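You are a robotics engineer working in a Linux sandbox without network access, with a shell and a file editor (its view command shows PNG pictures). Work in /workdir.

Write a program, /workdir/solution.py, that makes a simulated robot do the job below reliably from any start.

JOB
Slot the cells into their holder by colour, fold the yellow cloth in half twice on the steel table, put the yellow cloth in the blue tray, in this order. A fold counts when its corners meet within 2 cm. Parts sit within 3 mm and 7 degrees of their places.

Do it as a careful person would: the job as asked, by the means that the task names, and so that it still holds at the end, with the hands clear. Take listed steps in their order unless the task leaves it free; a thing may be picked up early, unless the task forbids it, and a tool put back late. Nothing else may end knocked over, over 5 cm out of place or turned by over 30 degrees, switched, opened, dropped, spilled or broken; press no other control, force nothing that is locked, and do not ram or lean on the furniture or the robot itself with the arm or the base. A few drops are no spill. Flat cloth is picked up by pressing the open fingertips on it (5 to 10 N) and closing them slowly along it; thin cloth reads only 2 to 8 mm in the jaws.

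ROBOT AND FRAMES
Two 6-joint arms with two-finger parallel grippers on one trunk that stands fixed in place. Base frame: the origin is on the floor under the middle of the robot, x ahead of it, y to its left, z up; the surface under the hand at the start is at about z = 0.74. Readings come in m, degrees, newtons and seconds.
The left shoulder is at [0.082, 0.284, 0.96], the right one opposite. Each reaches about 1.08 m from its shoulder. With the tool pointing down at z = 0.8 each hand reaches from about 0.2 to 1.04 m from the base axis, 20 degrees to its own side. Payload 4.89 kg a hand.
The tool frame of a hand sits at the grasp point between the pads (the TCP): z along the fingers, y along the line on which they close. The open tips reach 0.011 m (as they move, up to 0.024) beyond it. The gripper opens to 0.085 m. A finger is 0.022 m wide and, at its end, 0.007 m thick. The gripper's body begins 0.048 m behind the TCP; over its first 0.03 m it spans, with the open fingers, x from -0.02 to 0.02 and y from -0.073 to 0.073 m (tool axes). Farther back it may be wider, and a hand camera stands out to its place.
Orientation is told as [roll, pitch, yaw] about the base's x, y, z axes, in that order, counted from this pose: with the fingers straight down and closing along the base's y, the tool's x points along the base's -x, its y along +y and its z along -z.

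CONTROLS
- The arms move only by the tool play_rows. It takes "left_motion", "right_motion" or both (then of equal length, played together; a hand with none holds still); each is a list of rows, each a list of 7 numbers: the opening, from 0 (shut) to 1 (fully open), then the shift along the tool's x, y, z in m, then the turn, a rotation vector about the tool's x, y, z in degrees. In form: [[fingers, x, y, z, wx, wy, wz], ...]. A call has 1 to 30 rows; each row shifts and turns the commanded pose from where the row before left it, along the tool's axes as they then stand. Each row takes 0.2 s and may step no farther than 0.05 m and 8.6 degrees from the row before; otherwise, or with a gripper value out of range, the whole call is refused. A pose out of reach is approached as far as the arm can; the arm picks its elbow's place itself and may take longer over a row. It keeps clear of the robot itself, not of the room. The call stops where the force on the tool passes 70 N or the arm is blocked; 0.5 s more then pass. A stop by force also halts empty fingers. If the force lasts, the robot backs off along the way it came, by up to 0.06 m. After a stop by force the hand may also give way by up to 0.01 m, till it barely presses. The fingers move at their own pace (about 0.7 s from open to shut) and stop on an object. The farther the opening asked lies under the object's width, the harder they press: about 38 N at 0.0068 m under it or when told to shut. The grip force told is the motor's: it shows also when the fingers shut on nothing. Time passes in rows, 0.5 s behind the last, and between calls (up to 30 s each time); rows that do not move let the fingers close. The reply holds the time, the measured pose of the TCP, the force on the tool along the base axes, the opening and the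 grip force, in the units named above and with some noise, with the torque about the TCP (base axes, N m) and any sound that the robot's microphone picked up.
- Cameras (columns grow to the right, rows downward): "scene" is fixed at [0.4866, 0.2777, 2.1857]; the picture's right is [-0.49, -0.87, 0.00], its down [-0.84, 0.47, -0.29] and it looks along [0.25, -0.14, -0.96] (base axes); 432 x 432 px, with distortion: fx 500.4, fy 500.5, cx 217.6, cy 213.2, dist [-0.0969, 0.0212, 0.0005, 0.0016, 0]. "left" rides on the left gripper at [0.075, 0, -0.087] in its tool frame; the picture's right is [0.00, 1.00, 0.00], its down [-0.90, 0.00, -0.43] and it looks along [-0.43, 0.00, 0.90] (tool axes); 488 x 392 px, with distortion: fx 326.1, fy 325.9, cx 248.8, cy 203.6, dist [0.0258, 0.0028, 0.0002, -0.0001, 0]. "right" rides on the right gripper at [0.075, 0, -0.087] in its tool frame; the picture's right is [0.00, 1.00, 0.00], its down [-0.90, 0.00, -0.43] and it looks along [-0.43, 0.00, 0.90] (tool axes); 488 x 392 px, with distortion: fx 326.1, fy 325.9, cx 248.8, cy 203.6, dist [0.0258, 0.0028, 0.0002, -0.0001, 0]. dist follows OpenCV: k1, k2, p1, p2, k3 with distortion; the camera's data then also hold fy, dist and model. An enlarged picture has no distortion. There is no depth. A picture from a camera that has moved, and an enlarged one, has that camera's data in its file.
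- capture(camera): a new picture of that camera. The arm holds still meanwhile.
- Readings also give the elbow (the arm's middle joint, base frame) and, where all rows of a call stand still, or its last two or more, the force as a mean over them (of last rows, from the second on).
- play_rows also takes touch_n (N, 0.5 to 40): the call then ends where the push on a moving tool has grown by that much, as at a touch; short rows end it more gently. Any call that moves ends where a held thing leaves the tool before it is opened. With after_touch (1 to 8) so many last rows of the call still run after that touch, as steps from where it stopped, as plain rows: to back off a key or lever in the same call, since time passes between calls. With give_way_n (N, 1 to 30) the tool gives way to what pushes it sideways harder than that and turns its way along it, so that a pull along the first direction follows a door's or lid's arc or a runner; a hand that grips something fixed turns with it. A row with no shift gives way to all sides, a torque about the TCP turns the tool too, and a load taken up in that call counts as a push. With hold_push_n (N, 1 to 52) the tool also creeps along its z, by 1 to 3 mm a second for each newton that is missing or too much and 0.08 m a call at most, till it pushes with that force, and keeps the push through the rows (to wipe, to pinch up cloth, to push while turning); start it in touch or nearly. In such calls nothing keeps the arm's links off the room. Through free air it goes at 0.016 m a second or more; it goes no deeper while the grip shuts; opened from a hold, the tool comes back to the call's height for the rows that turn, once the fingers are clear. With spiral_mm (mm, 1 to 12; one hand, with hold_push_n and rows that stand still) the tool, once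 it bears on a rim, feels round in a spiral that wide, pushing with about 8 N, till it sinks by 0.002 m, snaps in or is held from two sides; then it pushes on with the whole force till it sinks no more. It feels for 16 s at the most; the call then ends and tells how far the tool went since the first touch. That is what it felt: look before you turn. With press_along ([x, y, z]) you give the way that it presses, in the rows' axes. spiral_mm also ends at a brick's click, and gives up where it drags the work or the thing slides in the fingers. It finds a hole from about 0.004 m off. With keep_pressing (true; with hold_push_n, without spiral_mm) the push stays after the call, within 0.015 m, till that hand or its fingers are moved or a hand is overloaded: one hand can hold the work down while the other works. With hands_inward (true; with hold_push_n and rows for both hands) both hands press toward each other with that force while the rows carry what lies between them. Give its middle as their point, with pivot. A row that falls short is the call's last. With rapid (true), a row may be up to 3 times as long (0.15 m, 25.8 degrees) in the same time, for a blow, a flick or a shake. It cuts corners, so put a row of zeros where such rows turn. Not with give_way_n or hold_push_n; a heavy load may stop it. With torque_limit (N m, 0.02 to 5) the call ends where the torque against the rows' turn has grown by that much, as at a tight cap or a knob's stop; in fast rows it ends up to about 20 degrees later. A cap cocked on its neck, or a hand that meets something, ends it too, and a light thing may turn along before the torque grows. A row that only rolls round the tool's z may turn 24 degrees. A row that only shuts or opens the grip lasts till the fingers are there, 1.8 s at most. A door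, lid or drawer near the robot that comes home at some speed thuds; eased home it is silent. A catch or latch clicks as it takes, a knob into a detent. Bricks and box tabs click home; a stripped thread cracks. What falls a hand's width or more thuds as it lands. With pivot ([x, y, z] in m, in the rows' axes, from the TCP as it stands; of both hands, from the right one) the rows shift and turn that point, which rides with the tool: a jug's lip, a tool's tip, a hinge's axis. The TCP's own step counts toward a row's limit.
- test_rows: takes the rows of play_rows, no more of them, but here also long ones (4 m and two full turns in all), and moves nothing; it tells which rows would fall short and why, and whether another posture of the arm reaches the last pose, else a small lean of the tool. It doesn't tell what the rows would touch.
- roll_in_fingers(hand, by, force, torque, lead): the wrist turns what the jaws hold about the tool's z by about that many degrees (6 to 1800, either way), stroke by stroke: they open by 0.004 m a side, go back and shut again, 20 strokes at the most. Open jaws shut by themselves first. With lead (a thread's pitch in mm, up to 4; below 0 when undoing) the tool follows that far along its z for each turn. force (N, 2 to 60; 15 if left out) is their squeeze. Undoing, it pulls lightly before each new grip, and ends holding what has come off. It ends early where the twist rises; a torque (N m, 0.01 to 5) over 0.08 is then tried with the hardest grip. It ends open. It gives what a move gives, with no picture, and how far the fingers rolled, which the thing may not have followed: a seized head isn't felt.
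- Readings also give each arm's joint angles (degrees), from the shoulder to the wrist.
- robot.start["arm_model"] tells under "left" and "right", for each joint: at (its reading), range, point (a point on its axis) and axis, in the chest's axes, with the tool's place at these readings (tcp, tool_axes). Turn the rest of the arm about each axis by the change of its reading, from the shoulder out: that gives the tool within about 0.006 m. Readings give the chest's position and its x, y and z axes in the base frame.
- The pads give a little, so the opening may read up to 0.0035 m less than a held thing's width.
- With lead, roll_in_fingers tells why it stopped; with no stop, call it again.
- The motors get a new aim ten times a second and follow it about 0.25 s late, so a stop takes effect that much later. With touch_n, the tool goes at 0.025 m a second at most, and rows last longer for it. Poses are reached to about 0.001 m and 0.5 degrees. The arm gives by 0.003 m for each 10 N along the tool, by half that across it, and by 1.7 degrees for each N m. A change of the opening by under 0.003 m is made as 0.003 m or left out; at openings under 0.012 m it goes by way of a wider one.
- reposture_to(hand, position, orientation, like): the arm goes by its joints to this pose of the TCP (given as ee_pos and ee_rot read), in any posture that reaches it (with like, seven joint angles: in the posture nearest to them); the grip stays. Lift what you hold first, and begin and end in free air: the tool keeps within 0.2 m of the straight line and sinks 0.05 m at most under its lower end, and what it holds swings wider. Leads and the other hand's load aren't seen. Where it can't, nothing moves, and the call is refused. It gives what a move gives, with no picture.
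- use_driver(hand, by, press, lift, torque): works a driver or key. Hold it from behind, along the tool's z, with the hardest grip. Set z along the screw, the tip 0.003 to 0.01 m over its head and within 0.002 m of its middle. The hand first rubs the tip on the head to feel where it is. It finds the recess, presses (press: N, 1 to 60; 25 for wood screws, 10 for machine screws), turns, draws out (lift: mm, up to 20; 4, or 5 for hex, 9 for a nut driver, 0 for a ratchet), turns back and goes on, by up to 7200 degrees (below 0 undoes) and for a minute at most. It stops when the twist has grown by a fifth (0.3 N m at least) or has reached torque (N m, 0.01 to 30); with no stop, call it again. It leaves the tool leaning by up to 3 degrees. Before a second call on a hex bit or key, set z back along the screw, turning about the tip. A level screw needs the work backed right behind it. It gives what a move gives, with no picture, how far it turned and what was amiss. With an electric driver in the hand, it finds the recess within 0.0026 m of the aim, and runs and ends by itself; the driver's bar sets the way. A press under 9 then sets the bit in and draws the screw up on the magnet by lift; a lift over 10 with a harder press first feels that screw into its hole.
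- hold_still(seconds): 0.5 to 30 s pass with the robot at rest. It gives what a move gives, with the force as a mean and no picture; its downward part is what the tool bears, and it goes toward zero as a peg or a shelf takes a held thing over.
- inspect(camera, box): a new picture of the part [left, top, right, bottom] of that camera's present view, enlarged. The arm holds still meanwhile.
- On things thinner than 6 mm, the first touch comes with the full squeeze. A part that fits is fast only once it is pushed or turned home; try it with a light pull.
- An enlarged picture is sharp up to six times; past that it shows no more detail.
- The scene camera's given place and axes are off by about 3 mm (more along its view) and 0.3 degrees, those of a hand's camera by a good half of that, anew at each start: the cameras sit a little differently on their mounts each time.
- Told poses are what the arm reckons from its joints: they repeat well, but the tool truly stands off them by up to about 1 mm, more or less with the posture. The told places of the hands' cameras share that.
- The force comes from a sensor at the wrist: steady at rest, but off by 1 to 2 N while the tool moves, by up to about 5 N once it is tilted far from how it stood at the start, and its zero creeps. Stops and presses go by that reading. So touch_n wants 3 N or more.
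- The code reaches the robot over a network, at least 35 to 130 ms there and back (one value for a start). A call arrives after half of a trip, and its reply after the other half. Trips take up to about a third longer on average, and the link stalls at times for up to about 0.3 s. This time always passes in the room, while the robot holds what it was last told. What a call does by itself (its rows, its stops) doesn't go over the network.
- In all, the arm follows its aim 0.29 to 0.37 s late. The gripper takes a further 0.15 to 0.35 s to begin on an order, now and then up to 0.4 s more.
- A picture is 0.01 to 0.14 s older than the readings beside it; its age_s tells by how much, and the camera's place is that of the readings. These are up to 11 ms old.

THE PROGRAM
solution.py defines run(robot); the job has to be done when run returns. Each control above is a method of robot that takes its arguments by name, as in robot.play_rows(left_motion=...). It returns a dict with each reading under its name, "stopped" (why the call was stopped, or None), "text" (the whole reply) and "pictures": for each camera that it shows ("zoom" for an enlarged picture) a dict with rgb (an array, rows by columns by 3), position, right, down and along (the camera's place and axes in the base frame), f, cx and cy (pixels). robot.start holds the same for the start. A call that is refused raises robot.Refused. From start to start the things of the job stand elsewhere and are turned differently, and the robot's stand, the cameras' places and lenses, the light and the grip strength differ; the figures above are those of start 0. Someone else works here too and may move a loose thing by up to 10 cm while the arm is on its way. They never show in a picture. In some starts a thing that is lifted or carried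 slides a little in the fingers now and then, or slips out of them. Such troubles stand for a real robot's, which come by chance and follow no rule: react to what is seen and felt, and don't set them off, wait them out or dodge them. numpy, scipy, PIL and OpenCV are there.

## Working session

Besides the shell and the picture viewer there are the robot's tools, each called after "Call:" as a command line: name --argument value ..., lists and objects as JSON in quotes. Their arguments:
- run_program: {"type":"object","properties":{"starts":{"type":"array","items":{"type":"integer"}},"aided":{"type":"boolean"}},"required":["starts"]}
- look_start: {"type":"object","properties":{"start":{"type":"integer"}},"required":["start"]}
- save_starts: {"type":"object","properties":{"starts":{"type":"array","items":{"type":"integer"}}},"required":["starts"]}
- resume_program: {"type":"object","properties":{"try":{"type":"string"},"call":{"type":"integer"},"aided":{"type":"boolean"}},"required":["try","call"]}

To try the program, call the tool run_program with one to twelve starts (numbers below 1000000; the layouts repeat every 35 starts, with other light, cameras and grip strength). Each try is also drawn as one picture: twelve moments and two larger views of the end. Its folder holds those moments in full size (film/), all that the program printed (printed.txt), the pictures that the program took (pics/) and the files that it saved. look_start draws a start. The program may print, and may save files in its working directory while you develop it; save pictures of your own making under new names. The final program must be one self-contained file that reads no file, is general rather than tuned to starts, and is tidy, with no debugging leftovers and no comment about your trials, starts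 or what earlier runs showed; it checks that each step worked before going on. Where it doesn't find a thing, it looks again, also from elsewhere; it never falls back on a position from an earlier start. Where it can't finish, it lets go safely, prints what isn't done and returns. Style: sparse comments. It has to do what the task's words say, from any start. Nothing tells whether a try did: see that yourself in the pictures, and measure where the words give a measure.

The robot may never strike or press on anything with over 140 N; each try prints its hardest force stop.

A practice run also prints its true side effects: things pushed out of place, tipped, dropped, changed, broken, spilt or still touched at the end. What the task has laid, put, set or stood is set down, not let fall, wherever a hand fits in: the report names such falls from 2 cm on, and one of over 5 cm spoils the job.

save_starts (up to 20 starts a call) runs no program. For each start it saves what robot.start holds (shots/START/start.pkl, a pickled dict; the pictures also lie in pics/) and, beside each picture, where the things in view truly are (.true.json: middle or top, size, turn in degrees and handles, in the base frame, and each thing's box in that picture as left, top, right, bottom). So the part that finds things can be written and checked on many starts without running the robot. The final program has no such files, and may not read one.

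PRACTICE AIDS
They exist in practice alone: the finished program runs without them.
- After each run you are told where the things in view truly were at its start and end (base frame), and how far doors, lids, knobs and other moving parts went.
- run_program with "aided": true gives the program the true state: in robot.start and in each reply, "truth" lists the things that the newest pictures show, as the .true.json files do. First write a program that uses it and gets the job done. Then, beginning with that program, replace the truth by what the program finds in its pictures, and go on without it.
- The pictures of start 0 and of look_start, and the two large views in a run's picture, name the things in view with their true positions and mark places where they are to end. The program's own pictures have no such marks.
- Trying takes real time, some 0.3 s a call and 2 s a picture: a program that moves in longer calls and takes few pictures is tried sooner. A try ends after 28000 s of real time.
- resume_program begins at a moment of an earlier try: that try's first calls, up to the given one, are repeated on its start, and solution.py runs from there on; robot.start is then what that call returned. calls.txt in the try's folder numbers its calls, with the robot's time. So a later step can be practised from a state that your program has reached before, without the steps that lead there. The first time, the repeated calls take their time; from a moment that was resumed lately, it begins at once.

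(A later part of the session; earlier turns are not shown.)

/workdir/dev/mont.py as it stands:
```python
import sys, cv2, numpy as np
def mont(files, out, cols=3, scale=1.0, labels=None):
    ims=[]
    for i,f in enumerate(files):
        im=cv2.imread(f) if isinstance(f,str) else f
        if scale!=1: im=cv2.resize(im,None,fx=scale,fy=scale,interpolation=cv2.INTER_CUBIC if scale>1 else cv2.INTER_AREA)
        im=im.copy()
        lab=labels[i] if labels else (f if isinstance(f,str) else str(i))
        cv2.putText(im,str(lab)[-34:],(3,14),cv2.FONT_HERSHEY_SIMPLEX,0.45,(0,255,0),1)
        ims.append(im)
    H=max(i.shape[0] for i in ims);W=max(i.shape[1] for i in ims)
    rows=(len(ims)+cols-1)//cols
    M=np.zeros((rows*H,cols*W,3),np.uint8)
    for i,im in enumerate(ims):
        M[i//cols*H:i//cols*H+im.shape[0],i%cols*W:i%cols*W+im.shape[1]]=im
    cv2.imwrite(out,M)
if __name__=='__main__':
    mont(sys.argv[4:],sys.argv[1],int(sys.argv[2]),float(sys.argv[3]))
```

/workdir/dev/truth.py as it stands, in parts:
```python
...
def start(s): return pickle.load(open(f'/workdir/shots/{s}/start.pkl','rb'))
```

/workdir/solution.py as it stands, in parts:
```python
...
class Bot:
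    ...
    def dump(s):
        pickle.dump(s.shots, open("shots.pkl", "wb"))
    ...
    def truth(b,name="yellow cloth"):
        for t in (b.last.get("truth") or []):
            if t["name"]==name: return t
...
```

Call:
run_program --starts '[1,8,9,11,22,30]' --aided true

```text
start 1: the program ran to its end; ended at 141 s after 60 calls; force stops 0; side effects: none; picture: runs/017_start1/film.png
truly, at the start (base frame, m): red reference cell middle [0.859, 0.511, 0.764], turned 95.0 degrees; orange reference cell middle [0.67, 0.192, 0.764], turned 160.0 degrees; yellow reference cell middle [0.74, 0.27, 0.764], turned -51.0 degrees; green reference cell middle [0.722, 0.491, 0.764], turned -72.0 degrees; blue reference cell middle [0.627, 0.205, 0.764], turned 122.0 degrees; purple reference cell middle [0.672, 0.29, 0.764], turned 136.0 degrees; pink reference cell middle [0.86, 0.135, 0.764], turned -57.0 degrees; white reference cell middle [0.689, 0.461, 0.764], turned 90.0 degrees; black reference cell middle [0.633, 0.253, 0.764], turned 58.0 degrees; yellow cloth middle [0.759, -0.023, 0.758], its own corners [[0.753, 0.042, 0.742], [0.835, -0.063, 0.741], [0.778, -0.127, 0.741], [0.608, 0.02, 0.741]], 31% lying open; steel table top [0.974, -0.01, 0.74], turned -90.0 degrees; cel tray top [0.79, -0.35, 0.744], turned -90.0 degrees; wooden cell holder middle [0.86, 0.3, 0.753], turned -90.0 degrees; blue tray middle [0.79, -0.35, 0.751], turned -90.0 degrees
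truly, at the end (base frame, m): red reference cell middle [0.859, 0.511, 0.764], turned 95.0 degrees; pink reference cell middle [0.86, 0.135, 0.764], turned -57.0 degrees; yellow cloth middle [0.776, -0.354, 0.749], its own corners [[0.695, -0.419, 0.746], [0.728, -0.45, 0.747], [0.726, -0.445, 0.748], [0.695, -0.415, 0.745]], 28% lying open; steel table top [0.974, -0.01, 0.74], turned -90.0 degrees; cel tray top [0.79, -0.35, 0.744], turned -90.0 degrees; blue tray middle [0.79, -0.35, 0.751], turned -90.0 degrees; wooden cell holder middle [0.86, 0.3, 0.753], turned -90.0 degrees
gap1 [ 0.006 -0.004 -0.002] [ 0.002 -0.003  0.   ]
edge -0.0098 [-1.5, 0.9, 0.3]
turned [[-0.031, -0.083, 0.732], [0.277, -0.084, 0.741], [0.28, -0.082, 0.741], [-0.029, -0.076, 0.73]]
hover [[0.051, -0.082, 0.804], [0.048, -0.108, 0.741], [0.048, -0.104, 0.743], [0.051, -0.076, 0.801]]
open [[0.014, -0.082, 0.742], [0.049, -0.108, 0.741], [0.048, -0.104, 0.743], [0.016, -0.076, 0.741]]
gap2 0.0453 [[0.014, -0.082, 0.742], [0.049, -0.108, 0.741], [0.048, -0.104, 0.743], [0.016, -0.076, 0.741]]
slid 0.044 [[-0.042, 0.021, 0.733], [-0.038, -0.021, 0.738], [-0.037, -0.018, 0.74], [-0.033, 0.021, 0.726]]
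gap3 0.0481 [[-0.095, -0.069, 0.002], [-0.062, -0.1, 0.003], [-0.064, -0.095, 0.004], [-0.095, -0.065, 0.001]]

start 8: the program ran to its end; ended at 141 s after 61 calls; force stops 0; side effects: none; picture: runs/017_start8/film.png
truly, at the start (base frame, m): red reference cell middle [0.803, 0.427, 0.764], turned 156.0 degrees; orange reference cell middle [0.752, 0.428, 0.764], turned -100.0 degrees; yellow reference cell middle [0.933, 0.158, 0.764], turned 152.0 degrees; green reference cell middle [0.764, 0.565, 0.764], turned -6.0 degrees; blue reference cell middle [0.773, 0.133, 0.764], turned -29.0 degrees; purple reference cell middle [0.715, 0.301, 0.764], turned -58.0 degrees; pink reference cell middle [0.709, 0.16, 0.764], turned -106.0 degrees; white reference cell middle [0.677, 0.289, 0.764], turned 68.0 degrees; grey reference cell middle [0.829, 0.229, 0.764], turned -24.0 degrees; black reference cell middle [0.739, 0.267, 0.764], turned -91.0 degrees; yellow cloth middle [0.805, -0.027, 0.758], its own corners [[0.823, 0.016, 0.741], [0.852, -0.103, 0.741], [0.755, -0.136, 0.741], [0.722, 0.098, 0.744]], 32% lying open; steel table top [1.024, -0.01, 0.74], turned -90.0 degrees; cel tray top [0.84, -0.35, 0.744], turned -90.0 degrees; wooden cell holder middle [0.91, 0.3, 0.753], turned -90.0 degrees
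truly, at the end (base frame, m): red reference cell middle [0.803, 0.427, 0.764], turned 156.0 degrees; orange reference cell middle [0.752, 0.428, 0.764], turned -100.0 degrees; yellow reference cell middle [0.933, 0.158, 0.764], turned 152.0 degrees; blue reference cell middle [0.773, 0.134, 0.764], turned -28.0 degrees; purple reference cell middle [0.715, 0.301, 0.764], turned -58.0 degrees; pink reference cell middle [0.709, 0.16, 0.764], turned -106.0 degrees; white reference cell middle [0.677, 0.289, 0.764], turned 68.0 degrees; grey reference cell middle [0.829, 0.229, 0.764], turned -24.0 degrees; black reference cell middle [0.739, 0.267, 0.764], turned -91.0 degrees; yellow cloth middle [0.831, -0.357, 0.748], its own corners [[0.749, -0.42, 0.751], [0.772, -0.449, 0.745], [0.773, -0.441, 0.747], [0.749, -0.416, 0.747]], 28% lying open; steel table top [1.024, -0.01, 0.74], turned -90.0 degrees; cel tray top [0.84, -0.35, 0.744], turned -90.0 degrees; blue tray middle [0.84, -0.35, 0.751], turned -90.0 degrees; wooden cell holder middle [0.91, 0.3, 0.753], turned -90.0 degrees
gap1 [ 0.006 -0.004 -0.003] [ 0.004  0.002 -0.002]
edge -0.01 [-1.6, -0.5, -0.1]
turned [[-0.034, -0.077, 0.733], [0.278, -0.084, 0.743], [0.277, -0.08, 0.741], [-0.031, -0.068, 0.728]]
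hover [[0.05, -0.08, 0.809], [0.037, -0.1, 0.741], [0.039, -0.097, 0.743], [0.051, -0.074, 0.804]]
open [[0.011, -0.08, 0.758], [0.037, -0.1, 0.741], [0.04, -0.097, 0.743], [0.012, -0.076, 0.742]]
gap2 0.0349 [[0.009, -0.08, 0.744], [0.037, -0.1, 0.741], [0.04, -0.097, 0.743], [0.012, -0.076, 0.742]]
slid 0.0342 [[-0.045, 0.016, 0.741], [-0.039, -0.017, 0.736], [-0.035, -0.016, 0.739], [-0.037, 0.017, 0.733]]
gap3 0.0403 [[-0.091, -0.07, 0.007], [-0.068, -0.099, 0.001], [-0.067, -0.091, 0.003], [-0.091, -0.066, 0.003]]

start 9: the program ran to its end; ended at 142 s after 58 calls; force stops 0; side effects: none; picture: runs/017_start9/film.png
truly, at the start (base frame, m): red reference cell middle [0.762, 0.387, 0.764], turned 150.0 degrees; orange reference cell middle [0.721, 0.317, 0.764], turned -127.0 degrees; yellow reference cell middle [0.682, 0.049, 0.764], turned -44.0 degrees; green reference cell middle [0.611, 0.241, 0.764], turned -164.0 degrees; blue reference cell middle [0.653, 0.101, 0.764], turned -112.0 degrees; purple reference cell middle [0.737, 0.151, 0.764], turned 129.0 degrees; pink reference cell middle [0.768, 0.049, 0.764], turned 81.0 degrees; white reference cell middle [0.672, 0.185, 0.764], turned 38.0 degrees; grey reference cell middle [0.635, 0.168, 0.764], turned 136.0 degrees; black reference cell middle [0.707, 0.237, 0.764], turned -127.0 degrees; yellow cloth middle [0.75, -0.092, 0.758], its own corners [[0.778, -0.056, 0.741], [0.801, -0.164, 0.741], [0.725, -0.211, 0.741], [0.64, 0.015, 0.742]], 31% lying open; steel table top [0.974, -0.11, 0.74], turned -90.0 degrees; cel tray top [0.79, -0.45, 0.744], turned -90.0 degrees; blue tray middle [0.79, -0.45, 0.751], turned -90.0 degrees; wooden cell holder middle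 [0.86, 0.2, 0.753], turned -90.0 degrees
truly, at the end (base frame, m): orange reference cell middle [0.721, 0.317, 0.764], turned -127.0 degrees; yellow reference cell middle [0.683, 0.05, 0.764], turned -43.0 degrees; green reference cell middle [0.611, 0.241, 0.764], turned -164.0 degrees; blue reference cell middle [0.653, 0.101, 0.764], turned -112.0 degrees; purple reference cell middle [0.737, 0.151, 0.764], turned 129.0 degrees; pink reference cell middle [0.768, 0.049, 0.764], turned 81.0 degrees; white reference cell middle [0.672, 0.185, 0.764], turned 38.0 degrees; grey reference cell middle [0.635, 0.168, 0.764], turned 136.0 degrees; black reference cell middle [0.707, 0.237, 0.764], turned -127.0 degrees; yellow cloth middle [0.774, -0.457, 0.749], its own corners [[0.696, -0.521, 0.754], [0.725, -0.555, 0.745], [0.723, -0.55, 0.751], [0.697, -0.518, 0.751]], 28% lying open; steel table top [0.974, -0.11, 0.74], turned -90.0 degrees; cel tray top [0.79, -0.45, 0.744], turned -90.0 degrees; blue tray middle [0.79, -0.45, 0.751], turned -90.0 degrees; wooden cell holder middle [0.86, 0.2, 0.753], turned -90.0 degrees
gap1 [ 0.005 -0.007 -0.007] [ 0.005 -0.001 -0.002]
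edge -0.0102 [-0.9, 0.0, 0.0]
turned [[-0.036, -0.081, 0.735], [0.277, -0.085, 0.743], [0.277, -0.08, 0.741], [-0.03, -0.071, 0.732]]
hover [[0.05, -0.081, 0.807], [0.049, -0.112, 0.741], [0.047, -0.106, 0.746], [0.051, -0.079, 0.802]]
open [[0.013, -0.084, 0.748], [0.05, -0.113, 0.741], [0.048, -0.106, 0.745], [0.017, -0.081, 0.745]]
gap2 0.0475 [[0.013, -0.084, 0.748], [0.05, -0.113, 0.741], [0.048, -0.106, 0.745], [0.017, -0.081, 0.745]]
slid 0.046 [[-0.044, 0.02, 0.737], [-0.038, -0.025, 0.735], [-0.036, -0.019, 0.743], [-0.038, 0.021, 0.735]]
gap3 0.0468 [[-0.094, -0.071, 0.01], [-0.065, -0.105, 0.001], [-0.067, -0.1, 0.007], [-0.093, -0.068, 0.007]]

start 11: the program ran to its end; ended at 150 s after 60 calls; force stops 0; side effects: none; picture: runs/017_start11/film.png
truly, at the start (base frame, m): red reference cell middle [0.801, 0.476, 0.764], turned 172.0 degrees; orange reference cell middle [0.693, 0.227, 0.764], turned -113.0 degrees; yellow reference cell middle [0.792, 0.177, 0.764], turned 60.0 degrees; green reference cell middle [0.667, 0.537, 0.764], turned 4.0 degrees; blue reference cell middle [0.679, 0.189, 0.764], turned 63.0 degrees; purple reference cell middle [0.784, 0.389, 0.764], turned -13.0 degrees; pink reference cell middle [0.831, 0.222, 0.764], turned 136.0 degrees; white reference cell middle [0.719, 0.462, 0.764], turned 177.0 degrees; grey reference cell middle [0.617, 0.285, 0.764], turned 158.0 degrees; black reference cell middle [0.722, 0.263, 0.764], turned -155.0 degrees; yellow cloth middle [0.753, -0.034, 0.758], its own corners [[0.757, 0.004, 0.741], [0.83, -0.068, 0.741], [0.763, -0.16, 0.741], [0.598, 0.015, 0.741]], 32% lying open; steel table top [0.974, 0.04, 0.74], turned -90.0 degrees; cel tray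 top [0.79, -0.3, 0.744], turned -90.0 degrees; wooden cell holder middle [0.86, 0.35, 0.753], turned -90.0 degrees; blue tray middle [0.79, -0.3, 0.751], turned -90.0 degrees
truly, at the end (base frame, m): red reference cell middle [0.801, 0.476, 0.764], turned 172.0 degrees; orange reference cell middle [0.693, 0.227, 0.764], turned -113.0 degrees; yellow reference cell middle [0.792, 0.177, 0.764], turned 60.0 degrees; blue reference cell middle [0.679, 0.189, 0.764], turned 63.0 degrees; pink reference cell middle [0.831, 0.222, 0.764], turned 136.0 degrees; grey reference cell middle [0.617, 0.285, 0.764], turned 158.0 degrees; black reference cell middle [0.722, 0.263, 0.764], turned -155.0 degrees; yellow cloth middle [0.781, -0.308, 0.748], its own corners [[0.694, -0.37, 0.746], [0.723, -0.398, 0.751], [0.719, -0.389, 0.752], [0.696, -0.367, 0.745]], 29% lying open; steel table top [0.974, 0.04, 0.74], turned -90.0 degrees; cel tray top [0.79, -0.3, 0.744], turned -90.0 degrees; blue tray middle [0.79, -0.3, 0.751], turned -90.0 degrees; wooden cell holder middle [0.86, 0.35, 0.753], turned -90.0 degrees
gap1 [ 0.005 -0.004 -0.001] [ 0.003 -0.004 -0.001]
edge -0.0102 [-1.4, -0.2, 0.9]
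turned [[-0.033, -0.082, 0.731], [0.275, -0.087, 0.742], [0.28, -0.084, 0.741], [-0.03, -0.076, 0.729]]
hover [[0.051, -0.079, 0.807], [0.047, -0.098, 0.745], [0.044, -0.093, 0.749], [0.051, -0.075, 0.803]]
open [[0.013, -0.081, 0.742], [0.047, -0.098, 0.743], [0.044, -0.093, 0.746], [0.016, -0.076, 0.741]]
gap2 0.0381 [[0.013, -0.081, 0.742], [0.047, -0.098, 0.743], [0.044, -0.093, 0.746], [0.016, -0.076, 0.741]]
slid 0.038 [[-0.044, 0.017, 0.73], [-0.036, -0.018, 0.739], [-0.035, -0.012, 0.743], [-0.037, 0.018, 0.727]]
gap3 0.0415 [[-0.096, -0.07, 0.002], [-0.067, -0.098, 0.007], [-0.071, -0.089, 0.008], [-0.094, -0.067, 0.001]]

start 22: the program ran to its end; ended at 132 s after 61 calls; force stops 0; side effects: none; picture: runs/017_start22/film.png
truly, at the start (base frame, m): red reference cell middle [0.676, 0.312, 0.764], turned -23.0 degrees; orange reference cell middle [0.712, 0.326, 0.764], turned 180.0 degrees; yellow reference cell middle [0.634, 0.057, 0.764], turned 162.0 degrees; green reference cell middle [0.615, 0.319, 0.764], turned 74.0 degrees; blue reference cell middle [0.735, 0.098, 0.764], turned 173.0 degrees; purple reference cell middle [0.812, 0.331, 0.764], turned 47.0 degrees; pink reference cell middle [0.775, 0.238, 0.764], turned 105.0 degrees; white reference cell middle [0.665, 0.204, 0.764], turned -66.0 degrees; grey reference cell middle [0.729, 0.156, 0.764], turned -41.0 degrees; black reference cell middle [0.688, 0.174, 0.764], turned -7.0 degrees; yellow cloth middle [0.757, -0.149, 0.759], its own corners [[0.75, -0.098, 0.741], [0.844, -0.176, 0.741], [0.798, -0.243, 0.741], [0.607, -0.095, 0.741]], 31% lying open; steel table top [0.974, -0.11, 0.74], turned -90.0 degrees; cel tray top [0.79, -0.45,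 0.744], turned -90.0 degrees
truly, at the end (base frame, m): yellow reference cell middle [0.634, 0.057, 0.764], turned 162.0 degrees; blue reference cell middle [0.735, 0.098, 0.764], turned 173.0 degrees; purple reference cell middle [0.812, 0.331, 0.764], turned 47.0 degrees; grey reference cell middle [0.729, 0.156, 0.764], turned -41.0 degrees; yellow cloth middle [0.778, -0.455, 0.749], its own corners [[0.699, -0.519, 0.749], [0.727, -0.549, 0.751], [0.725, -0.544, 0.752], [0.697, -0.516, 0.748]], 28% lying open; steel table top [0.974, -0.11, 0.74], turned -90.0 degrees; cel tray top [0.79, -0.45, 0.744], turned -90.0 degrees; blue tray middle [0.79, -0.45, 0.751], turned -90.0 degrees; wooden cell holder middle [0.86, 0.2, 0.753], turned -90.0 degrees
gap1 [ 0.004 -0.003 -0.002] [ 0.006 -0.004  0.   ]
edge -0.0098 [0.0, 0.5, -0.3]
turned [[-0.033, -0.079, 0.735], [0.274, -0.087, 0.741], [0.279, -0.082, 0.741], [-0.032, -0.073, 0.733]]
hover [[0.051, -0.081, 0.803], [0.045, -0.104, 0.745], [0.045, -0.1, 0.746], [0.051, -0.077, 0.8]]
open [[0.013, -0.081, 0.744], [0.045, -0.105, 0.745], [0.045, -0.101, 0.747], [0.015, -0.077, 0.742]]
gap2 0.0411 [[0.013, -0.081, 0.744], [0.045, -0.105, 0.745], [0.045, -0.101, 0.747], [0.015, -0.077, 0.742]]
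slid 0.0426 [[-0.041, 0.017, 0.734], [-0.038, -0.022, 0.737], [-0.035, -0.018, 0.741], [-0.036, 0.02, 0.73]]
gap3 0.0447 [[-0.091, -0.069, 0.005], [-0.063, -0.099, 0.007], [-0.065, -0.094, 0.008], [-0.093, -0.066, 0.004]]

start 30: the program ran to its end; ended at 145 s after 61 calls; force stops 0; side effects: none; picture: runs/017_start30/film.png
truly, at the start (base frame, m): red reference cell middle [0.795, 0.471, 0.764], turned -98.0 degrees; orange reference cell middle [0.72, 0.402, 0.764], turned -87.0 degrees; yellow reference cell middle [0.715, 0.219, 0.764], turned 64.0 degrees; green reference cell middle [0.782, 0.41, 0.764], turned -73.0 degrees; blue reference cell middle [0.672, 0.116, 0.764], turned 22.0 degrees; purple reference cell middle [0.643, 0.262, 0.764], turned 134.0 degrees; pink reference cell middle [0.682, 0.189, 0.764], turned -79.0 degrees; white reference cell middle [0.639, 0.427, 0.764], turned 79.0 degrees; grey reference cell middle [0.701, 0.273, 0.764], turned 78.0 degrees; black reference cell middle [0.78, 0.294, 0.764], turned 90.0 degrees; yellow cloth middle [0.734, 0.006, 0.756], its own corners [[0.748, 0.035, 0.741], [0.796, -0.049, 0.741], [0.747, -0.101, 0.741], [0.6, 0.092, 0.741]], 32% lying open; steel table top [0.974, -0.01, 0.74], turned -90.0 degrees; cel tray top [0.79, -0.35, 0.744], turned -90.0 degrees; wooden cell holder middle [0.86, 0.3, 0.753], turned -90.0 degrees
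truly, at the end (base frame, m): red reference cell middle [0.795, 0.471, 0.764], turned -98.0 degrees; orange reference cell middle [0.72, 0.402, 0.764], turned -87.0 degrees; yellow reference cell middle [0.715, 0.219, 0.764], turned 64.0 degrees; green reference cell middle [0.782, 0.41, 0.764], turned -73.0 degrees; blue reference cell middle [0.7, 0.13, 0.746], turned 18.0 degrees; purple reference cell middle [0.643, 0.262, 0.764], turned 134.0 degrees; pink reference cell middle [0.687, 0.194, 0.764], turned -75.0 degrees; white reference cell middle [0.639, 0.427, 0.764], turned 79.0 degrees; grey reference cell middle [0.701, 0.273, 0.764], turned 78.0 degrees; black reference cell middle [0.78, 0.294, 0.764], turned 90.0 degrees; yellow cloth middle [0.779, -0.359, 0.749], its own corners [[0.698, -0.426, 0.753], [0.721, -0.44, 0.748], [0.714, -0.433, 0.746], [0.703, -0.435, 0.749]], 26% lying open; steel table top [0.974, -0.01, 0.74], turned -90.0 degrees; cel tray top [0.79, -0.35, 0.744], turned -90.0 degrees; blue tray middle [0.79, -0.35, 0.751], turned -90.0 degrees; wooden cell holder middle [0.86, 0.3, 0.753], turned -90.0 degrees
gap1 [-0.009 -0.013 -0.001] [ 0.    -0.01  -0.001]
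edge -0.0099 [-1.3, 0.0, 0.0]
turned [[-0.04, -0.072, 0.734], [0.271, -0.083, 0.743], [0.281, -0.084, 0.741], [-0.027, -0.078, 0.73]]
hover [[0.049, -0.073, 0.811], [0.041, -0.082, 0.748], [0.035, -0.076, 0.754], [0.052, -0.082, 0.8]]
open [[0.011, -0.079, 0.754], [0.04, -0.083, 0.742], [0.032, -0.078, 0.742], [0.018, -0.085, 0.742]]
gap2 0.0313 [[0.01, -0.079, 0.75], [0.04, -0.083, 0.742], [0.032, -0.078, 0.741], [0.018, -0.085, 0.742]]
slid 0.0308 [[-0.049, 0.011, 0.742], [-0.03, -0.013, 0.739], [-0.031, -0.004, 0.738], [-0.045, 0.001, 0.733]]
gap3 0.0274 [[-0.092, -0.076, 0.009], [-0.069, -0.09, 0.004], [-0.076, -0.083, 0.002], [-0.087, -0.085, 0.005]]
```

```bash
cd /workdir; grep -v ^cloth runs/017_start1/log.txt | tail -12| cut -c1-170; python3 dev/mont.py view/a.png 6 0.65 $(for s in 1 9 30; do ls runs/017_start$s/pics/*.png | tail -n +6 | sed -n '3,7p;12p'; done)
```

```text
slid 65.5 ([0.6301, 0.3193, 1.0005], [-0.2, -0.2, -0.4], 0.0216, 0.1) ([0.7043, -0.0502, 0.7531], [-0.5, 0.1, 3.2], 0.0851, 1.2) 182
under 77.5 ([0.561, 0.0131, 0.7731], [0.4, -1.2, 1.7], 0.0493, 0.4) ([0.5616, -0.1149, 0.773], [-3.2, 1.3, 3.9], 0.0512, 0.8) 201
clamped 80.3 ([0.5474, 0.015, 0.7554], [2.7, -0.7, 5.7], 0.0028, 21.3) ([0.5469, -0.1154, 0.7546], [-1.7, 0.6, 7.4], 0.0028, 21.7) 212
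hang 84.0 ([0.5317, 0.0153, 1.0723], [1.2, -0.1, -1.6], 0.0028, 22.2) ([0.5309, -0.1153, 1.0728], [-1.5, 0.8, -1.0], 0.0028, 21.5) 234
drag 89.0 ([0.8627, 0.0137, 0.809], [0.2, -0.4, 0.6], 0.0025, 21.9) ([0.8637, -0.117, 0.8111], [-2.7, 0.4, 2.0], 0.0028, 21.7) 256
back 94.2 ([0.6171, 0.015, 0.7808], [1.4, -0.5, 0.4], 0.0025, 22.1) ([0.6172, -0.1153, 0.7803], [-1.5, 0.0, 1.3], 0.0028, 21.5) 282
slid 108.9 ([0.6306, 0.3193, 1.0004], [0.0, -0.6, -0.3], 0.0851, 0.0) ([0.652, -0.0494, 0.7544], [0.9, -1.0, 4.0], 0.0851, 0.3) 317
under 119.8 ([0.6297, 0.3204, 1.0001], [-0.1, 0.3, -0.4], 0.0851, 0.0) ([0.5635, -0.0497, 0.773], [-5.4, 2.5, 2.9], 0.0507, 1.7) 329
clamped 122.5 ([0.6297, 0.3204, 1.0002], [0.2, 0.2, -0.3], 0.0851, 0.0) ([0.5503, -0.0502, 0.7555], [0.3, 0.8, 10.3], 0.0048, 22.0) 339
hang 125.8 ([0.6299, 0.3205, 1.0001], [-0.1, 0.1, -0.2], 0.0851, 0.1) ([0.632, -0.0477, 1.0015], [-1.0, 0.0, -0.4], 0.0045, 21.9) 354
laid 133.2 ([0.6298, 0.3204, 1.0001], [0.1, -0.3, -0.3], 0.0851, 0.1) ([0.7352, -0.4058, 0.7832], [-1.0, 1.2, 2.5], 0.0045, 22.3) 388
opened 135.9 ([0.6298, 0.3204, 1.0001], [0.0, -0.1, -0.3], 0.0851, 0.1) ([0.7345, -0.4047, 0.7821], [-2.0, 0.8, 1.4], 0.0644, 0.0) 397
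```

View /workdir/view/a.png

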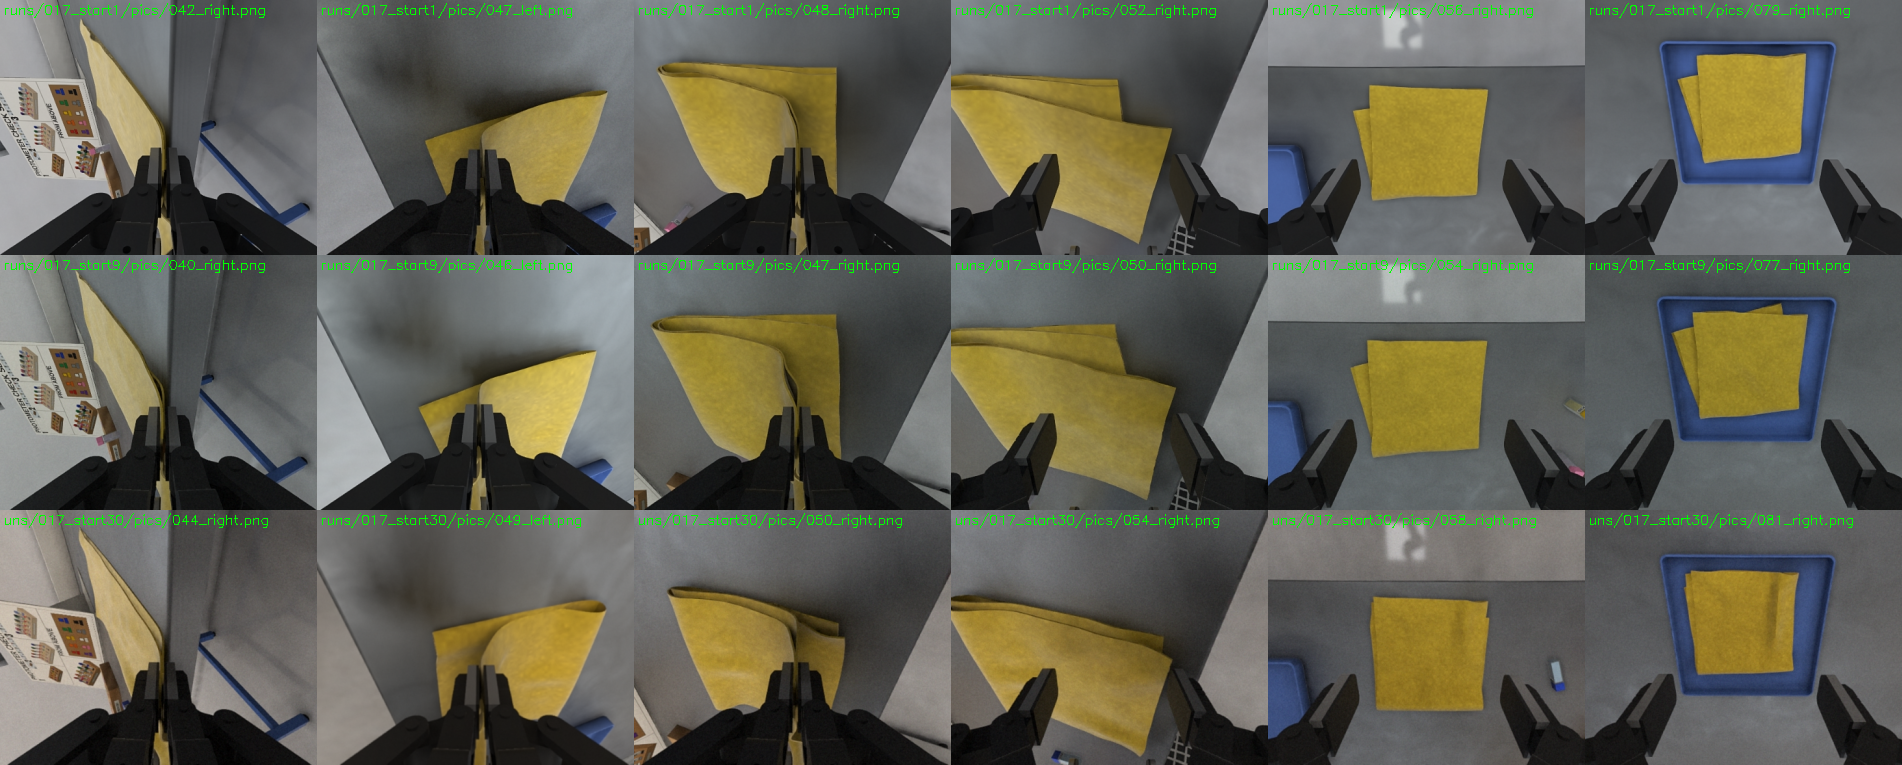

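```bash
cd /workdir; ls runs/004_start1/pics/*.png | wc -l; python3 dev/mont.py view/a.png 4 1.0 $(ls runs/004_start1/pics/*.png | tail -n +4 | head -12)
```

```text
15
```

View /workdir/view/a.png

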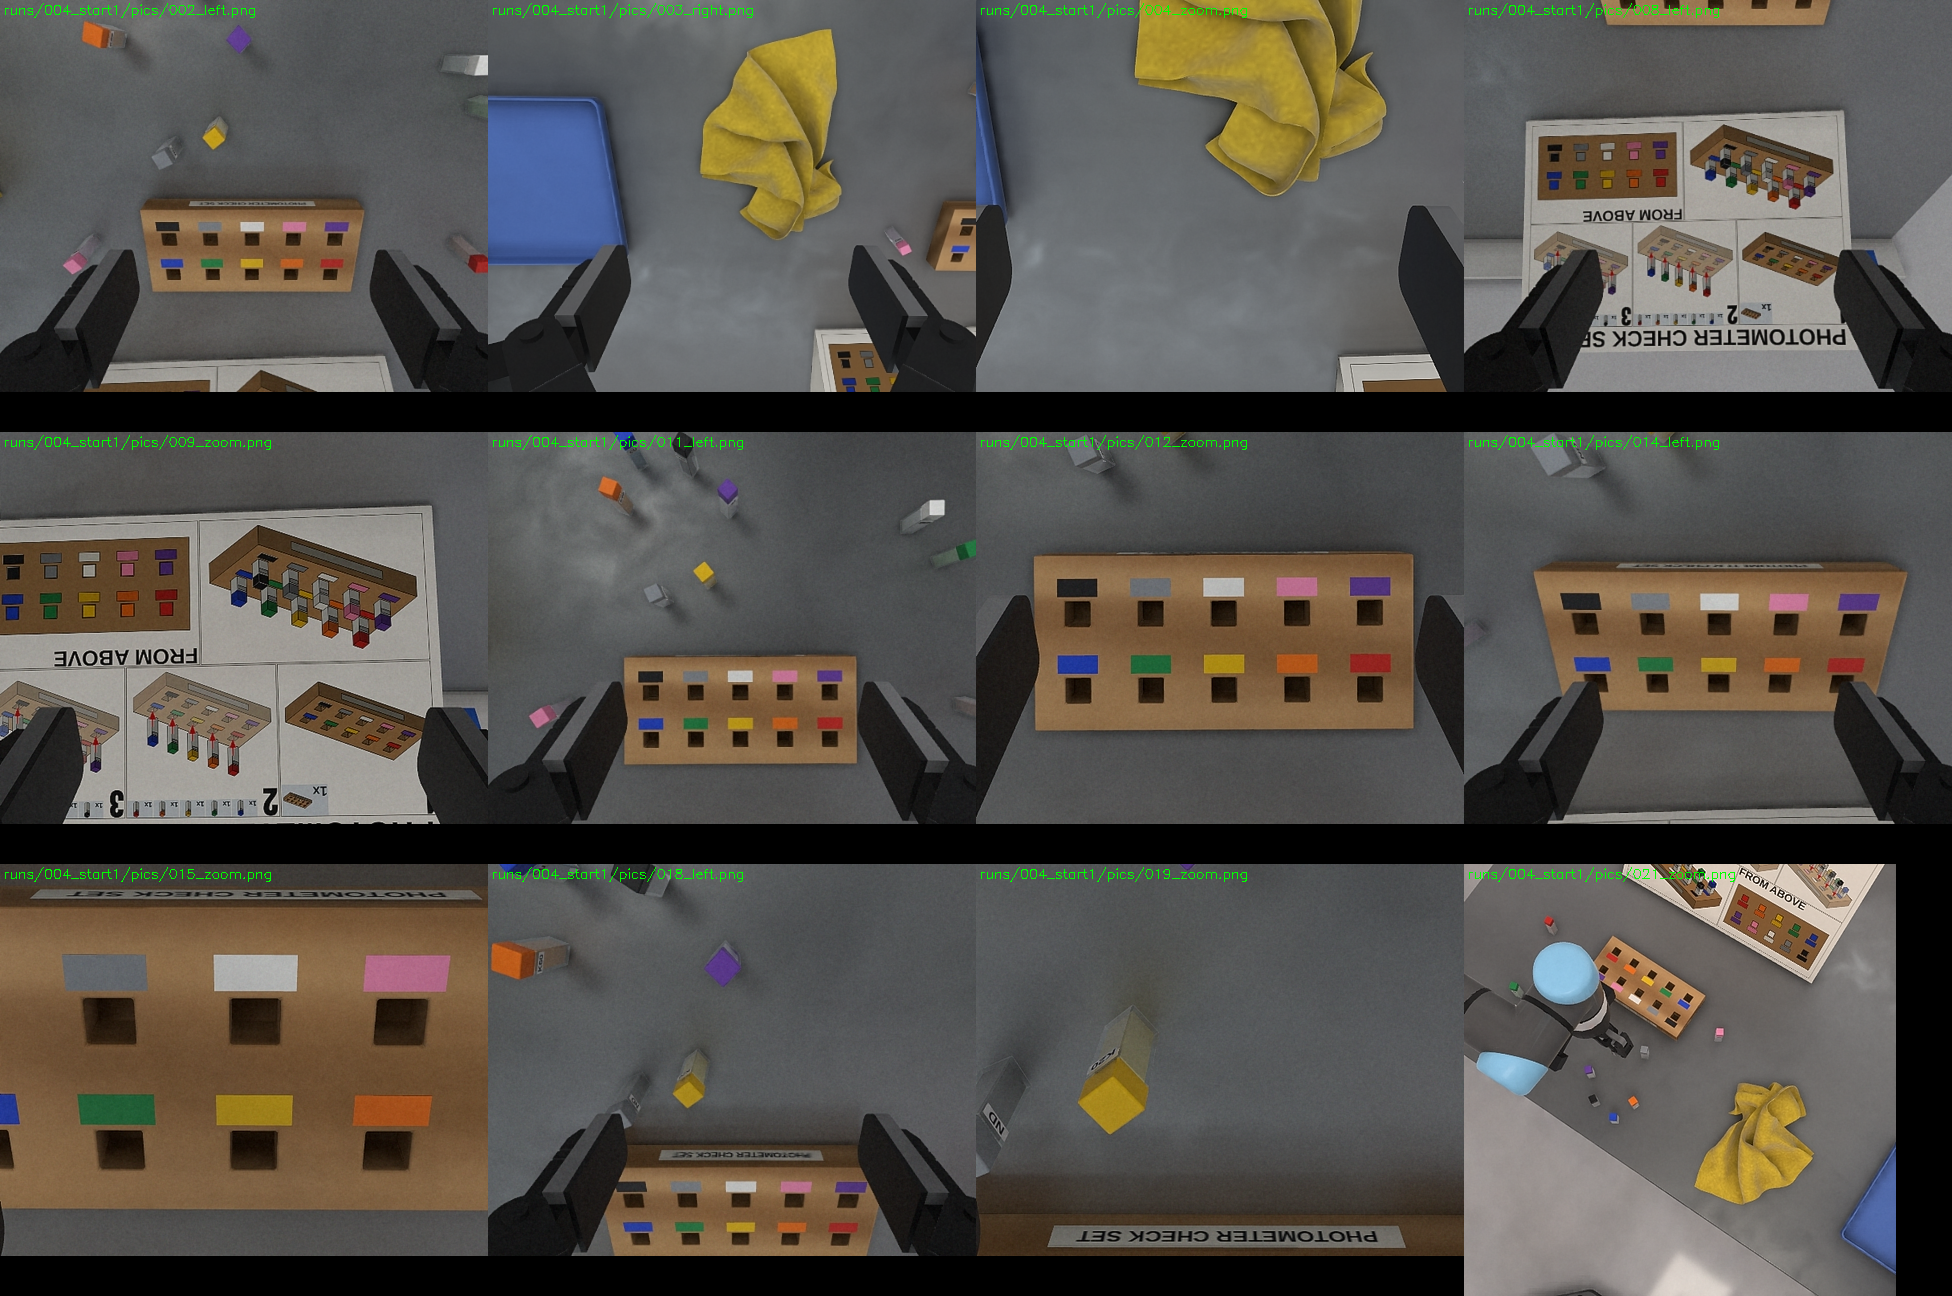

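```bash
mkdir -p /workdir/src; cd /workdir; cat > src/a_base.py <<'EOF'
"""Slots the cells into their holder, folds the cloth twice and lays it in the tray."""
import itertools

import cv2
import numpy as np
from scipy import ndimage
from scipy.optimize import linear_sum_assignment, minimize
from scipy.spatial.transform import Rotation

HANDS = ("left", "right")
SIDE = {"left": 1, "right": -1}
UP = np.array([0.0, 0.0, 1.0])
OPEN = 0.085
CAMERA = np.array([0.075, 0.0, -0.087])


class Trouble(Exception):
    """A step did not work."""


# ---------------------------------------------------------------- geometry

def unit(v):
    return np.asarray(v, float) / np.linalg.norm(v)


def heading(degrees):
    return np.array([np.cos(np.radians(degrees)), np.sin(np.radians(degrees))])


def bearing(v):
    return float(np.degrees(np.arctan2(v[1], v[0])))


def wrap(degrees, period=360):
    return (degrees + period / 2) % period - period / 2


def across(v):
    return np.array([-v[1], v[0]])


def at(xy, z):
    xy = np.asarray(xy, float)[..., :2]
    return np.concatenate([xy, np.broadcast_to(z, xy.shape[:-1])[..., None]], -1)


def turn(axis, degrees):
    return Rotation.from_euler(axis, degrees, degrees=True).as_matrix()


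def downward(yaw=0.0, lean=0.0):
    """Fingers down; a positive lean takes the wrist toward the camera's side."""
    return turn("z", yaw) @ turn("y", -lean) @ np.diag([-1.0, 1.0, -1.0])


def forward(hand, dip, yaw=0.0, toe=0.0):
    """Fingers ahead and dipped, one above the other, the camera on the outer side."""
    s = SIDE[hand]
    return turn("z", yaw) @ turn("y", dip) @ turn("z", -s * toe) @ turn("y", -90) @ downward(-90 * s)


def tip_length(width):
    f = width / OPEN
    return 0.0245 - 0.0135 * f * (0.2 + 0.8 * f)


def by_tips(point, rot, width=0.0):
    """The pose that puts the middle of the fingertips at the point."""
    return np.asarray(point, float) - rot[:, 2] * tip_length(width), rot


# ---------------------------------------------------------------- pictures

class View:
    """A picture with its camera."""

    def __init__(self, picture, fingers=False):
        self.rgb = np.asarray(picture["rgb"], np.float32)
        self.origin = np.array(picture["position"], float)
        self.axes = np.array([picture["right"], picture["down"], picture["along"]], float)
        self.focal = np.array([picture["f"], picture.get("fy", picture["f"])], float)
        self.centre = np.array([picture["cx"], picture["cy"]], float)
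        self.dist = np.array(picture.get("dist") or [0.0] * 5, float)
        self.size = np.array(self.rgb.shape[1::-1])
        self.fingers = fingers

    def slopes(self, points):
        c = (np.asarray(points, float) - self.origin) @ self.axes.T
        return np.clip(c[..., :2] / np.maximum(c[..., 2:], 1e-3), -1.5, 1.5)

    def project(self, points):
        n = self.slopes(points)
        x, y = n[..., 0], n[..., 1]
        k1, k2, p1, p2, k3 = self.dist
        r = x * x + y * y
        k = 1 + r * (k1 + r * (k2 + r * k3))
        bent = np.stack([x * k + 2 * p1 * x * y + p2 * (r + 2 * x * x),
                         y * k + 2 * p2 * x * y + p1 * (r + 2 * y * y)], -1)
        return bent * self.focal + self.centre

    def on_plane(self, pixels, z):
        n = ((np.asarray(pixels, float) - self.centre) / self.focal).reshape(-1, 1, 2)
        n = cv2.undistortPoints(n, np.eye(3), self.dist).reshape(-1, 2)
        rays = at(n, 1.0) @ self.axes
        return self.origin + rays * ((z - self.origin[2]) / rays[:, 2:])

    def shows(self, points):
        px = self.project(points)
        inside = ((px >= 1) & (px <= self.size - 2)).all(-1)
        if self.fingers:
            n = self.slopes(points)
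            inside &= (n[..., 1] < 0.085) | (np.abs(n[..., 0]) < 0.3)
        return inside

    def sample(self, points, image=None):
        px = self.project(points).astype(np.float32)
        flat = px.reshape(-1, px.shape[-2], 2) if px.ndim > 1 else px.reshape(1, 1, 2)
        image = self.rgb if image is None else image
        got = cv2.remap(image, flat, None, cv2.INTER_LINEAR, borderMode=cv2.BORDER_REPLICATE)
        return got.reshape(px.shape[:-1] + image.shape[2:])


class Grid:
    """A regular grid on a level plane; rows run along x, columns along y."""

    def __init__(self, low, high, step):
        self.low, self.step = np.array(low, float), step
        shape = np.ceil((np.array(high) - self.low) / step).astype(int)
        self.xy = self.low + step * np.stack(np.meshgrid(*map(np.arange, shape), indexing="ij"), -1)

    def picture(self, view, z):
        points = at(self.xy, z)
        return view.sample(points), view.shows(points)

    def place(self, index):
        return self.low + self.step * np.asarray(index, float)

    def index(self, xy):
        return np.round((np.asarray(xy)[..., :2] - self.low) / self.step).astype(int)


# ---------------------------------------------------------------- the robot

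class Arms:
    """Moves the hands through poses in the base frame."""

    def __init__(self, robot):
        self.robot = robot
        self.state = dict(robot.start)
        self.opening = {h: min(OPEN, self.width(h)) for h in HANDS}
        self.model = robot.start["arm_model"]

    def call(self, name, **args):
        reply = getattr(self.robot, name)(**args)
        self.state.update(reply)
        return reply

    def pose(self, hand):
        tilt = turn("xyz", self.state[hand + "_ee_rot"])
        return np.array(self.state[hand + "_ee_pos"], float), tilt @ downward()

    def width(self, hand):
        return self.state[hand + "_gripper_width"]

    def force(self, hand):
        return np.array(self.state[hand + "_contact_force"], float)

    def joints(self, hand, position, rot):
        """The stretch left in the arm (m) and the angles of its first and last wrist joint."""
        s = SIDE[hand]
        base = np.array(self.model[hand]["point"][0]) + self.state["chest position"]
        wrist = position - 0.242 * rot[:, 2] - base
        swing = np.arctan2(wrist[1], wrist[0]) + s * np.arcsin(min(1.0, 0.134 / np.hypot(*wrist[:2])))
        out = np.array([np.cos(swing), np.sin(swing), 0.0])
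        link = unit(np.cross(rot[:, 2], np.cross(UP, out)))
        reach = wrist - 0.1 * link
        span = np.hypot(reach @ out, reach[2])
        elbow = np.arccos(np.clip((span ** 2 - 0.425 ** 2 - 0.392 ** 2) / (2 * 0.425 * 0.392), -1, 1))
        shoulder = np.arctan2(reach @ out, reach[2]) - np.arctan2(0.392 * np.sin(elbow), 0.425 + 0.392 * np.cos(elbow))
        bend = shoulder + elbow + np.pi / 2 - np.arctan2(link @ out, link[2])
        roll = s * np.arctan2(-rot[:, 1] @ link, -rot[:, 0] @ link)
        return 0.817 - span, np.degrees(bend), np.degrees(roll)

    def reaches(self, hand, position, rot, spare=0.012):
        slack, bend, roll = self.joints(hand, position, rot)
        return spare < slack < 0.6 and bend < 270 and abs(roll) < 168

    def leg(self, hand, start, end):
        """The turn from one pose to another, rolling the way that the wrist allows."""
        (p0, r0), (p1, r1) = start, end
        z = r0.T @ r1[:, 2]
        axis = np.cross(UP, z)
        tilt = axis / max(np.linalg.norm(axis), 1e-9) * np.arctan2(np.linalg.norm(axis), z[2])
        rest = Rotation.from_rotvec(tilt).as_matrix().T @ r0.T @ r1
        roll = bearing(rest[:2, 0])

        def between(f, roll):
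            return p0 + f * (p1 - p0), r0 @ Rotation.from_rotvec(f * tilt).as_matrix() @ turn("z", f * roll)

        mean = (self.joints(hand, p0, r0)[2] + self.joints(hand, p1, r1)[2]) / 2
        roll = min(roll, roll - np.copysign(360, roll),
                   key=lambda r: abs(self.joints(hand, *between(0.5, r))[2] - mean))
        return lambda f: between(f, roll), np.hypot(roll, np.degrees(np.linalg.norm(tilt)))

    def move(self, *ways, step=0.045, swing=8.0, rest=0, **options):
        """Each way holds for some hands (position, rotation[, opening]); None keeps a part as it is."""
        hands = [h for h in HANDS if any(h in way for way in ways)]
        now = {h: self.pose(h) for h in hands}
        rows = {h: [] for h in hands}
        for way in ways:
            legs, count = {}, way.get("rows", 1)
            for h in hands:
                goal = way.get(h, (None, None))
                end = tuple(old if new is None else np.asarray(new, float) for old, new in zip(now[h], goal))
                if len(goal) > 2:
                    self.opening[h] = goal[2]
                legs[h], angle = self.leg(h, now[h], end)
                length = np.linalg.norm(end[0] - now[h][0])
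                count = max(count, int(np.ceil(max(length / way.get("step", step), angle / swing))))
            for h, i in itertools.product(hands, range(count)):
                (p0, r0), now[h] = now[h], legs[h]((i + 1) / count)
                twist = Rotation.from_matrix(r0.T @ now[h][1]).as_rotvec(degrees=True)
                rows[h].append([self.opening[h] / OPEN, *(r0.T @ (now[h][0] - p0)), *twist])
        for h in hands:
            rows[h] += [[self.opening[h] / OPEN] + [0.0] * 6] * rest
        for i in range(0, len(rows[hands[0]]), 30):
            motion = {h + "_motion": np.array(rows[h][i:i + 30]).tolist() for h in hands}
            reply = self.call("play_rows", **motion, **options)
            if reply["stopped"] and "touch_n" in options:
                return True
            if reply["stopped"]:
                raise Trouble(reply["stopped"])
        missed = max(np.linalg.norm(self.pose(h)[0] - now[h][0]) for h in hands)
        if missed > 0.012 and "hold_push_n" not in options:
            raise Trouble("a hand fell short of its goal")
        return False

    def look(self, hand):
        return View(self.call("capture", camera=hand)["pictures"][hand], fingers=True)

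    def zoom(self, hand, point, radius):
        """An enlarged picture of what lies within the radius of the point."""
        position, rot = self.pose(hand)
        whole = View(self.robot.start["pictures"][hand])
        first = np.array(self.robot.start[hand + "_ee_pos"]), turn("xyz", self.robot.start[hand + "_ee_rot"]) @ downward()
        seen = first[0] + first[1] @ rot.T @ (point - position)
        half = whole.focal[0] * radius / np.linalg.norm(seen - whole.origin) * whole.size / whole.size[1]
        half = np.clip(half, whole.size / 12, whole.size / 2 - 1)
        middle = np.clip(whole.project(seen), half, whole.size - half)
        box = [int(round(v)) for v in (*(middle - half), *(middle + half))]
        return View(self.call("inspect", camera=hand, box=box)["pictures"]["zoom"])

    def viewpoint(self, hand, point, distance, yaw=0.0, lean=0.0):
        """A pose from which the point shows clear of the fingers; it leans more where reach is short."""
        for extra in range(0, 45, 5):
            rot = downward(yaw, lean + extra)
            sight = rot @ [-np.sin(np.radians(15)), 0.0, np.cos(np.radians(15))]
            position = point - distance * sight - rot @ CAMERA
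            if self.reaches(hand, position, rot):
                return position, rot
        return None
EOF
cat > dev/d1.py <<'EOF'

import pickle
def run(robot):
    a=Arms(robot); shots={}; truth={}
    def keep(name,v):
        v.rgb=v.rgb.astype(np.uint8); shots[name]=v.__dict__
        for t in a.state.get("truth") or []: truth[t["name"]]=t
    for i,(x,y) in enumerate([(0.56,0.5),(0.68,0.28),(0.62,0.06)]):
        a.move({"left":([x,y,1.12],downward(0,-5),OPEN),"right":([x,y-0.6,1.12],downward(0,-5),OPEN)})
        for h in HANDS: keep(f"over{i}{h}",a.look(h))
    H=np.array(truth["wooden cell holder"]["centre"]); E=H[0]-0.29
    c=np.array(truth["yellow cloth"]["centre"])
    a.move({"left":([0.6,0.4,1.05],downward()),"right":a.viewpoint("right",at(c,0.74),0.40,0,-15)}); keep("cloth",a.look("right"))
    a.move({"right":([0.55,-0.45,1.05],downward())})
    k=0
    for x,ys in ((E+0.09,(-0.27,-0.09,0.09,0.27)),(E+0.26,(0.27,0.09,-0.09,-0.27))):
        for y in ys:
            p=a.viewpoint("left",np.array([x,H[1]+y,0.74]),0.36,0,-10)
            if p is None: continue
            a.move({"left":p}); keep(f"survey{k}",a.look("left")); k+=1
    a.move({"left":a.viewpoint("left",at(H,0.766),0.22,0,-5)}); keep("holder",a.look("left"))
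    names=[n for n in truth if "reference" in n]; rest=[n for n in names if n.split()[0] not in("grey","black","white")]
    rng=np.random.default_rng(int(c[0]*1e4))
    for n in [n for n in names if n not in rest]+list(rng.choice(rest,2,replace=False)):
        t=truth[n]; p=at(t["centre"],0.775); base=wrap(t["yaw"]+45,90)
        for j,yaw in enumerate((base,base+90 if base<0 else base-90)):
            q=a.viewpoint("left",p,0.185,yaw,15)
            if q is None: continue
            a.move({"left":q}); keep(f"{n.split()[0]}{j}",a.zoom("left",p,0.03))
    pickle.dump((shots,truth),open("shots.pkl","wb"))
EOF
cat src/a_base.py dev/d1.py > solution.py; python3 -c "
exec(open('solution.py').read())
import pickle
class R: start=pickle.load(open('shots/1/start.pkl','rb'))
a=Arms(R); print({k:v for k,v in R.start['pictures']['left'].items() if k!='rgb'})
for h in HANDS: print(a.joints(h,*a.pose(h)),R.start[h+'_joint angles'])
f,ang=a.leg('left',(np.array([.7,.2,.9]),downward(130)),(np.array([.7,.2,.9]),downward(-130,10))); print(ang,[a.joints('left',*f(t))[2].round() for t in (0,.25,.5,.75,1)], np.abs(f(1)[1]-downward(-130,10)).max())
"
```

```text
{'position': array([0.5279, 0.3919, 1.0783]), 'right': array([-1.8e-03,  1.0e+00,  2.0e-04]), 'down': array([0.902 , 0.0015, 0.4319]), 'along': array([ 4.319e-01,  9.000e-04, -9.020e-01]), 'f': 326.1, 'cx': 248.8, 'cy': 203.6, 'fy': 325.9, 'dist': array([ 0.0258,  0.0028,  0.0002, -0.0001,  0.    ]), 'model': 'radial', 'age_s': 0.039}
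(np.float64(0.31079613590311317), np.float64(112.28734167679228), np.float64(-11.196847428413589)) [-11.3, 8.7, 0.0, 103.5, 112.2, 90.0, -11.2]
(np.float64(0.2221583114933896), np.float64(100.4039407733996), np.float64(10.26804622396368)) [10.4, 13.8, 0.0, 86.7, 100.4, 90.0, 10.3]
260.1922366251537 [np.float64(138.0), np.float64(72.0), np.float64(6.0), np.float64(-60.0), np.float64(-126.0)] 2.220446049250313e-16
```

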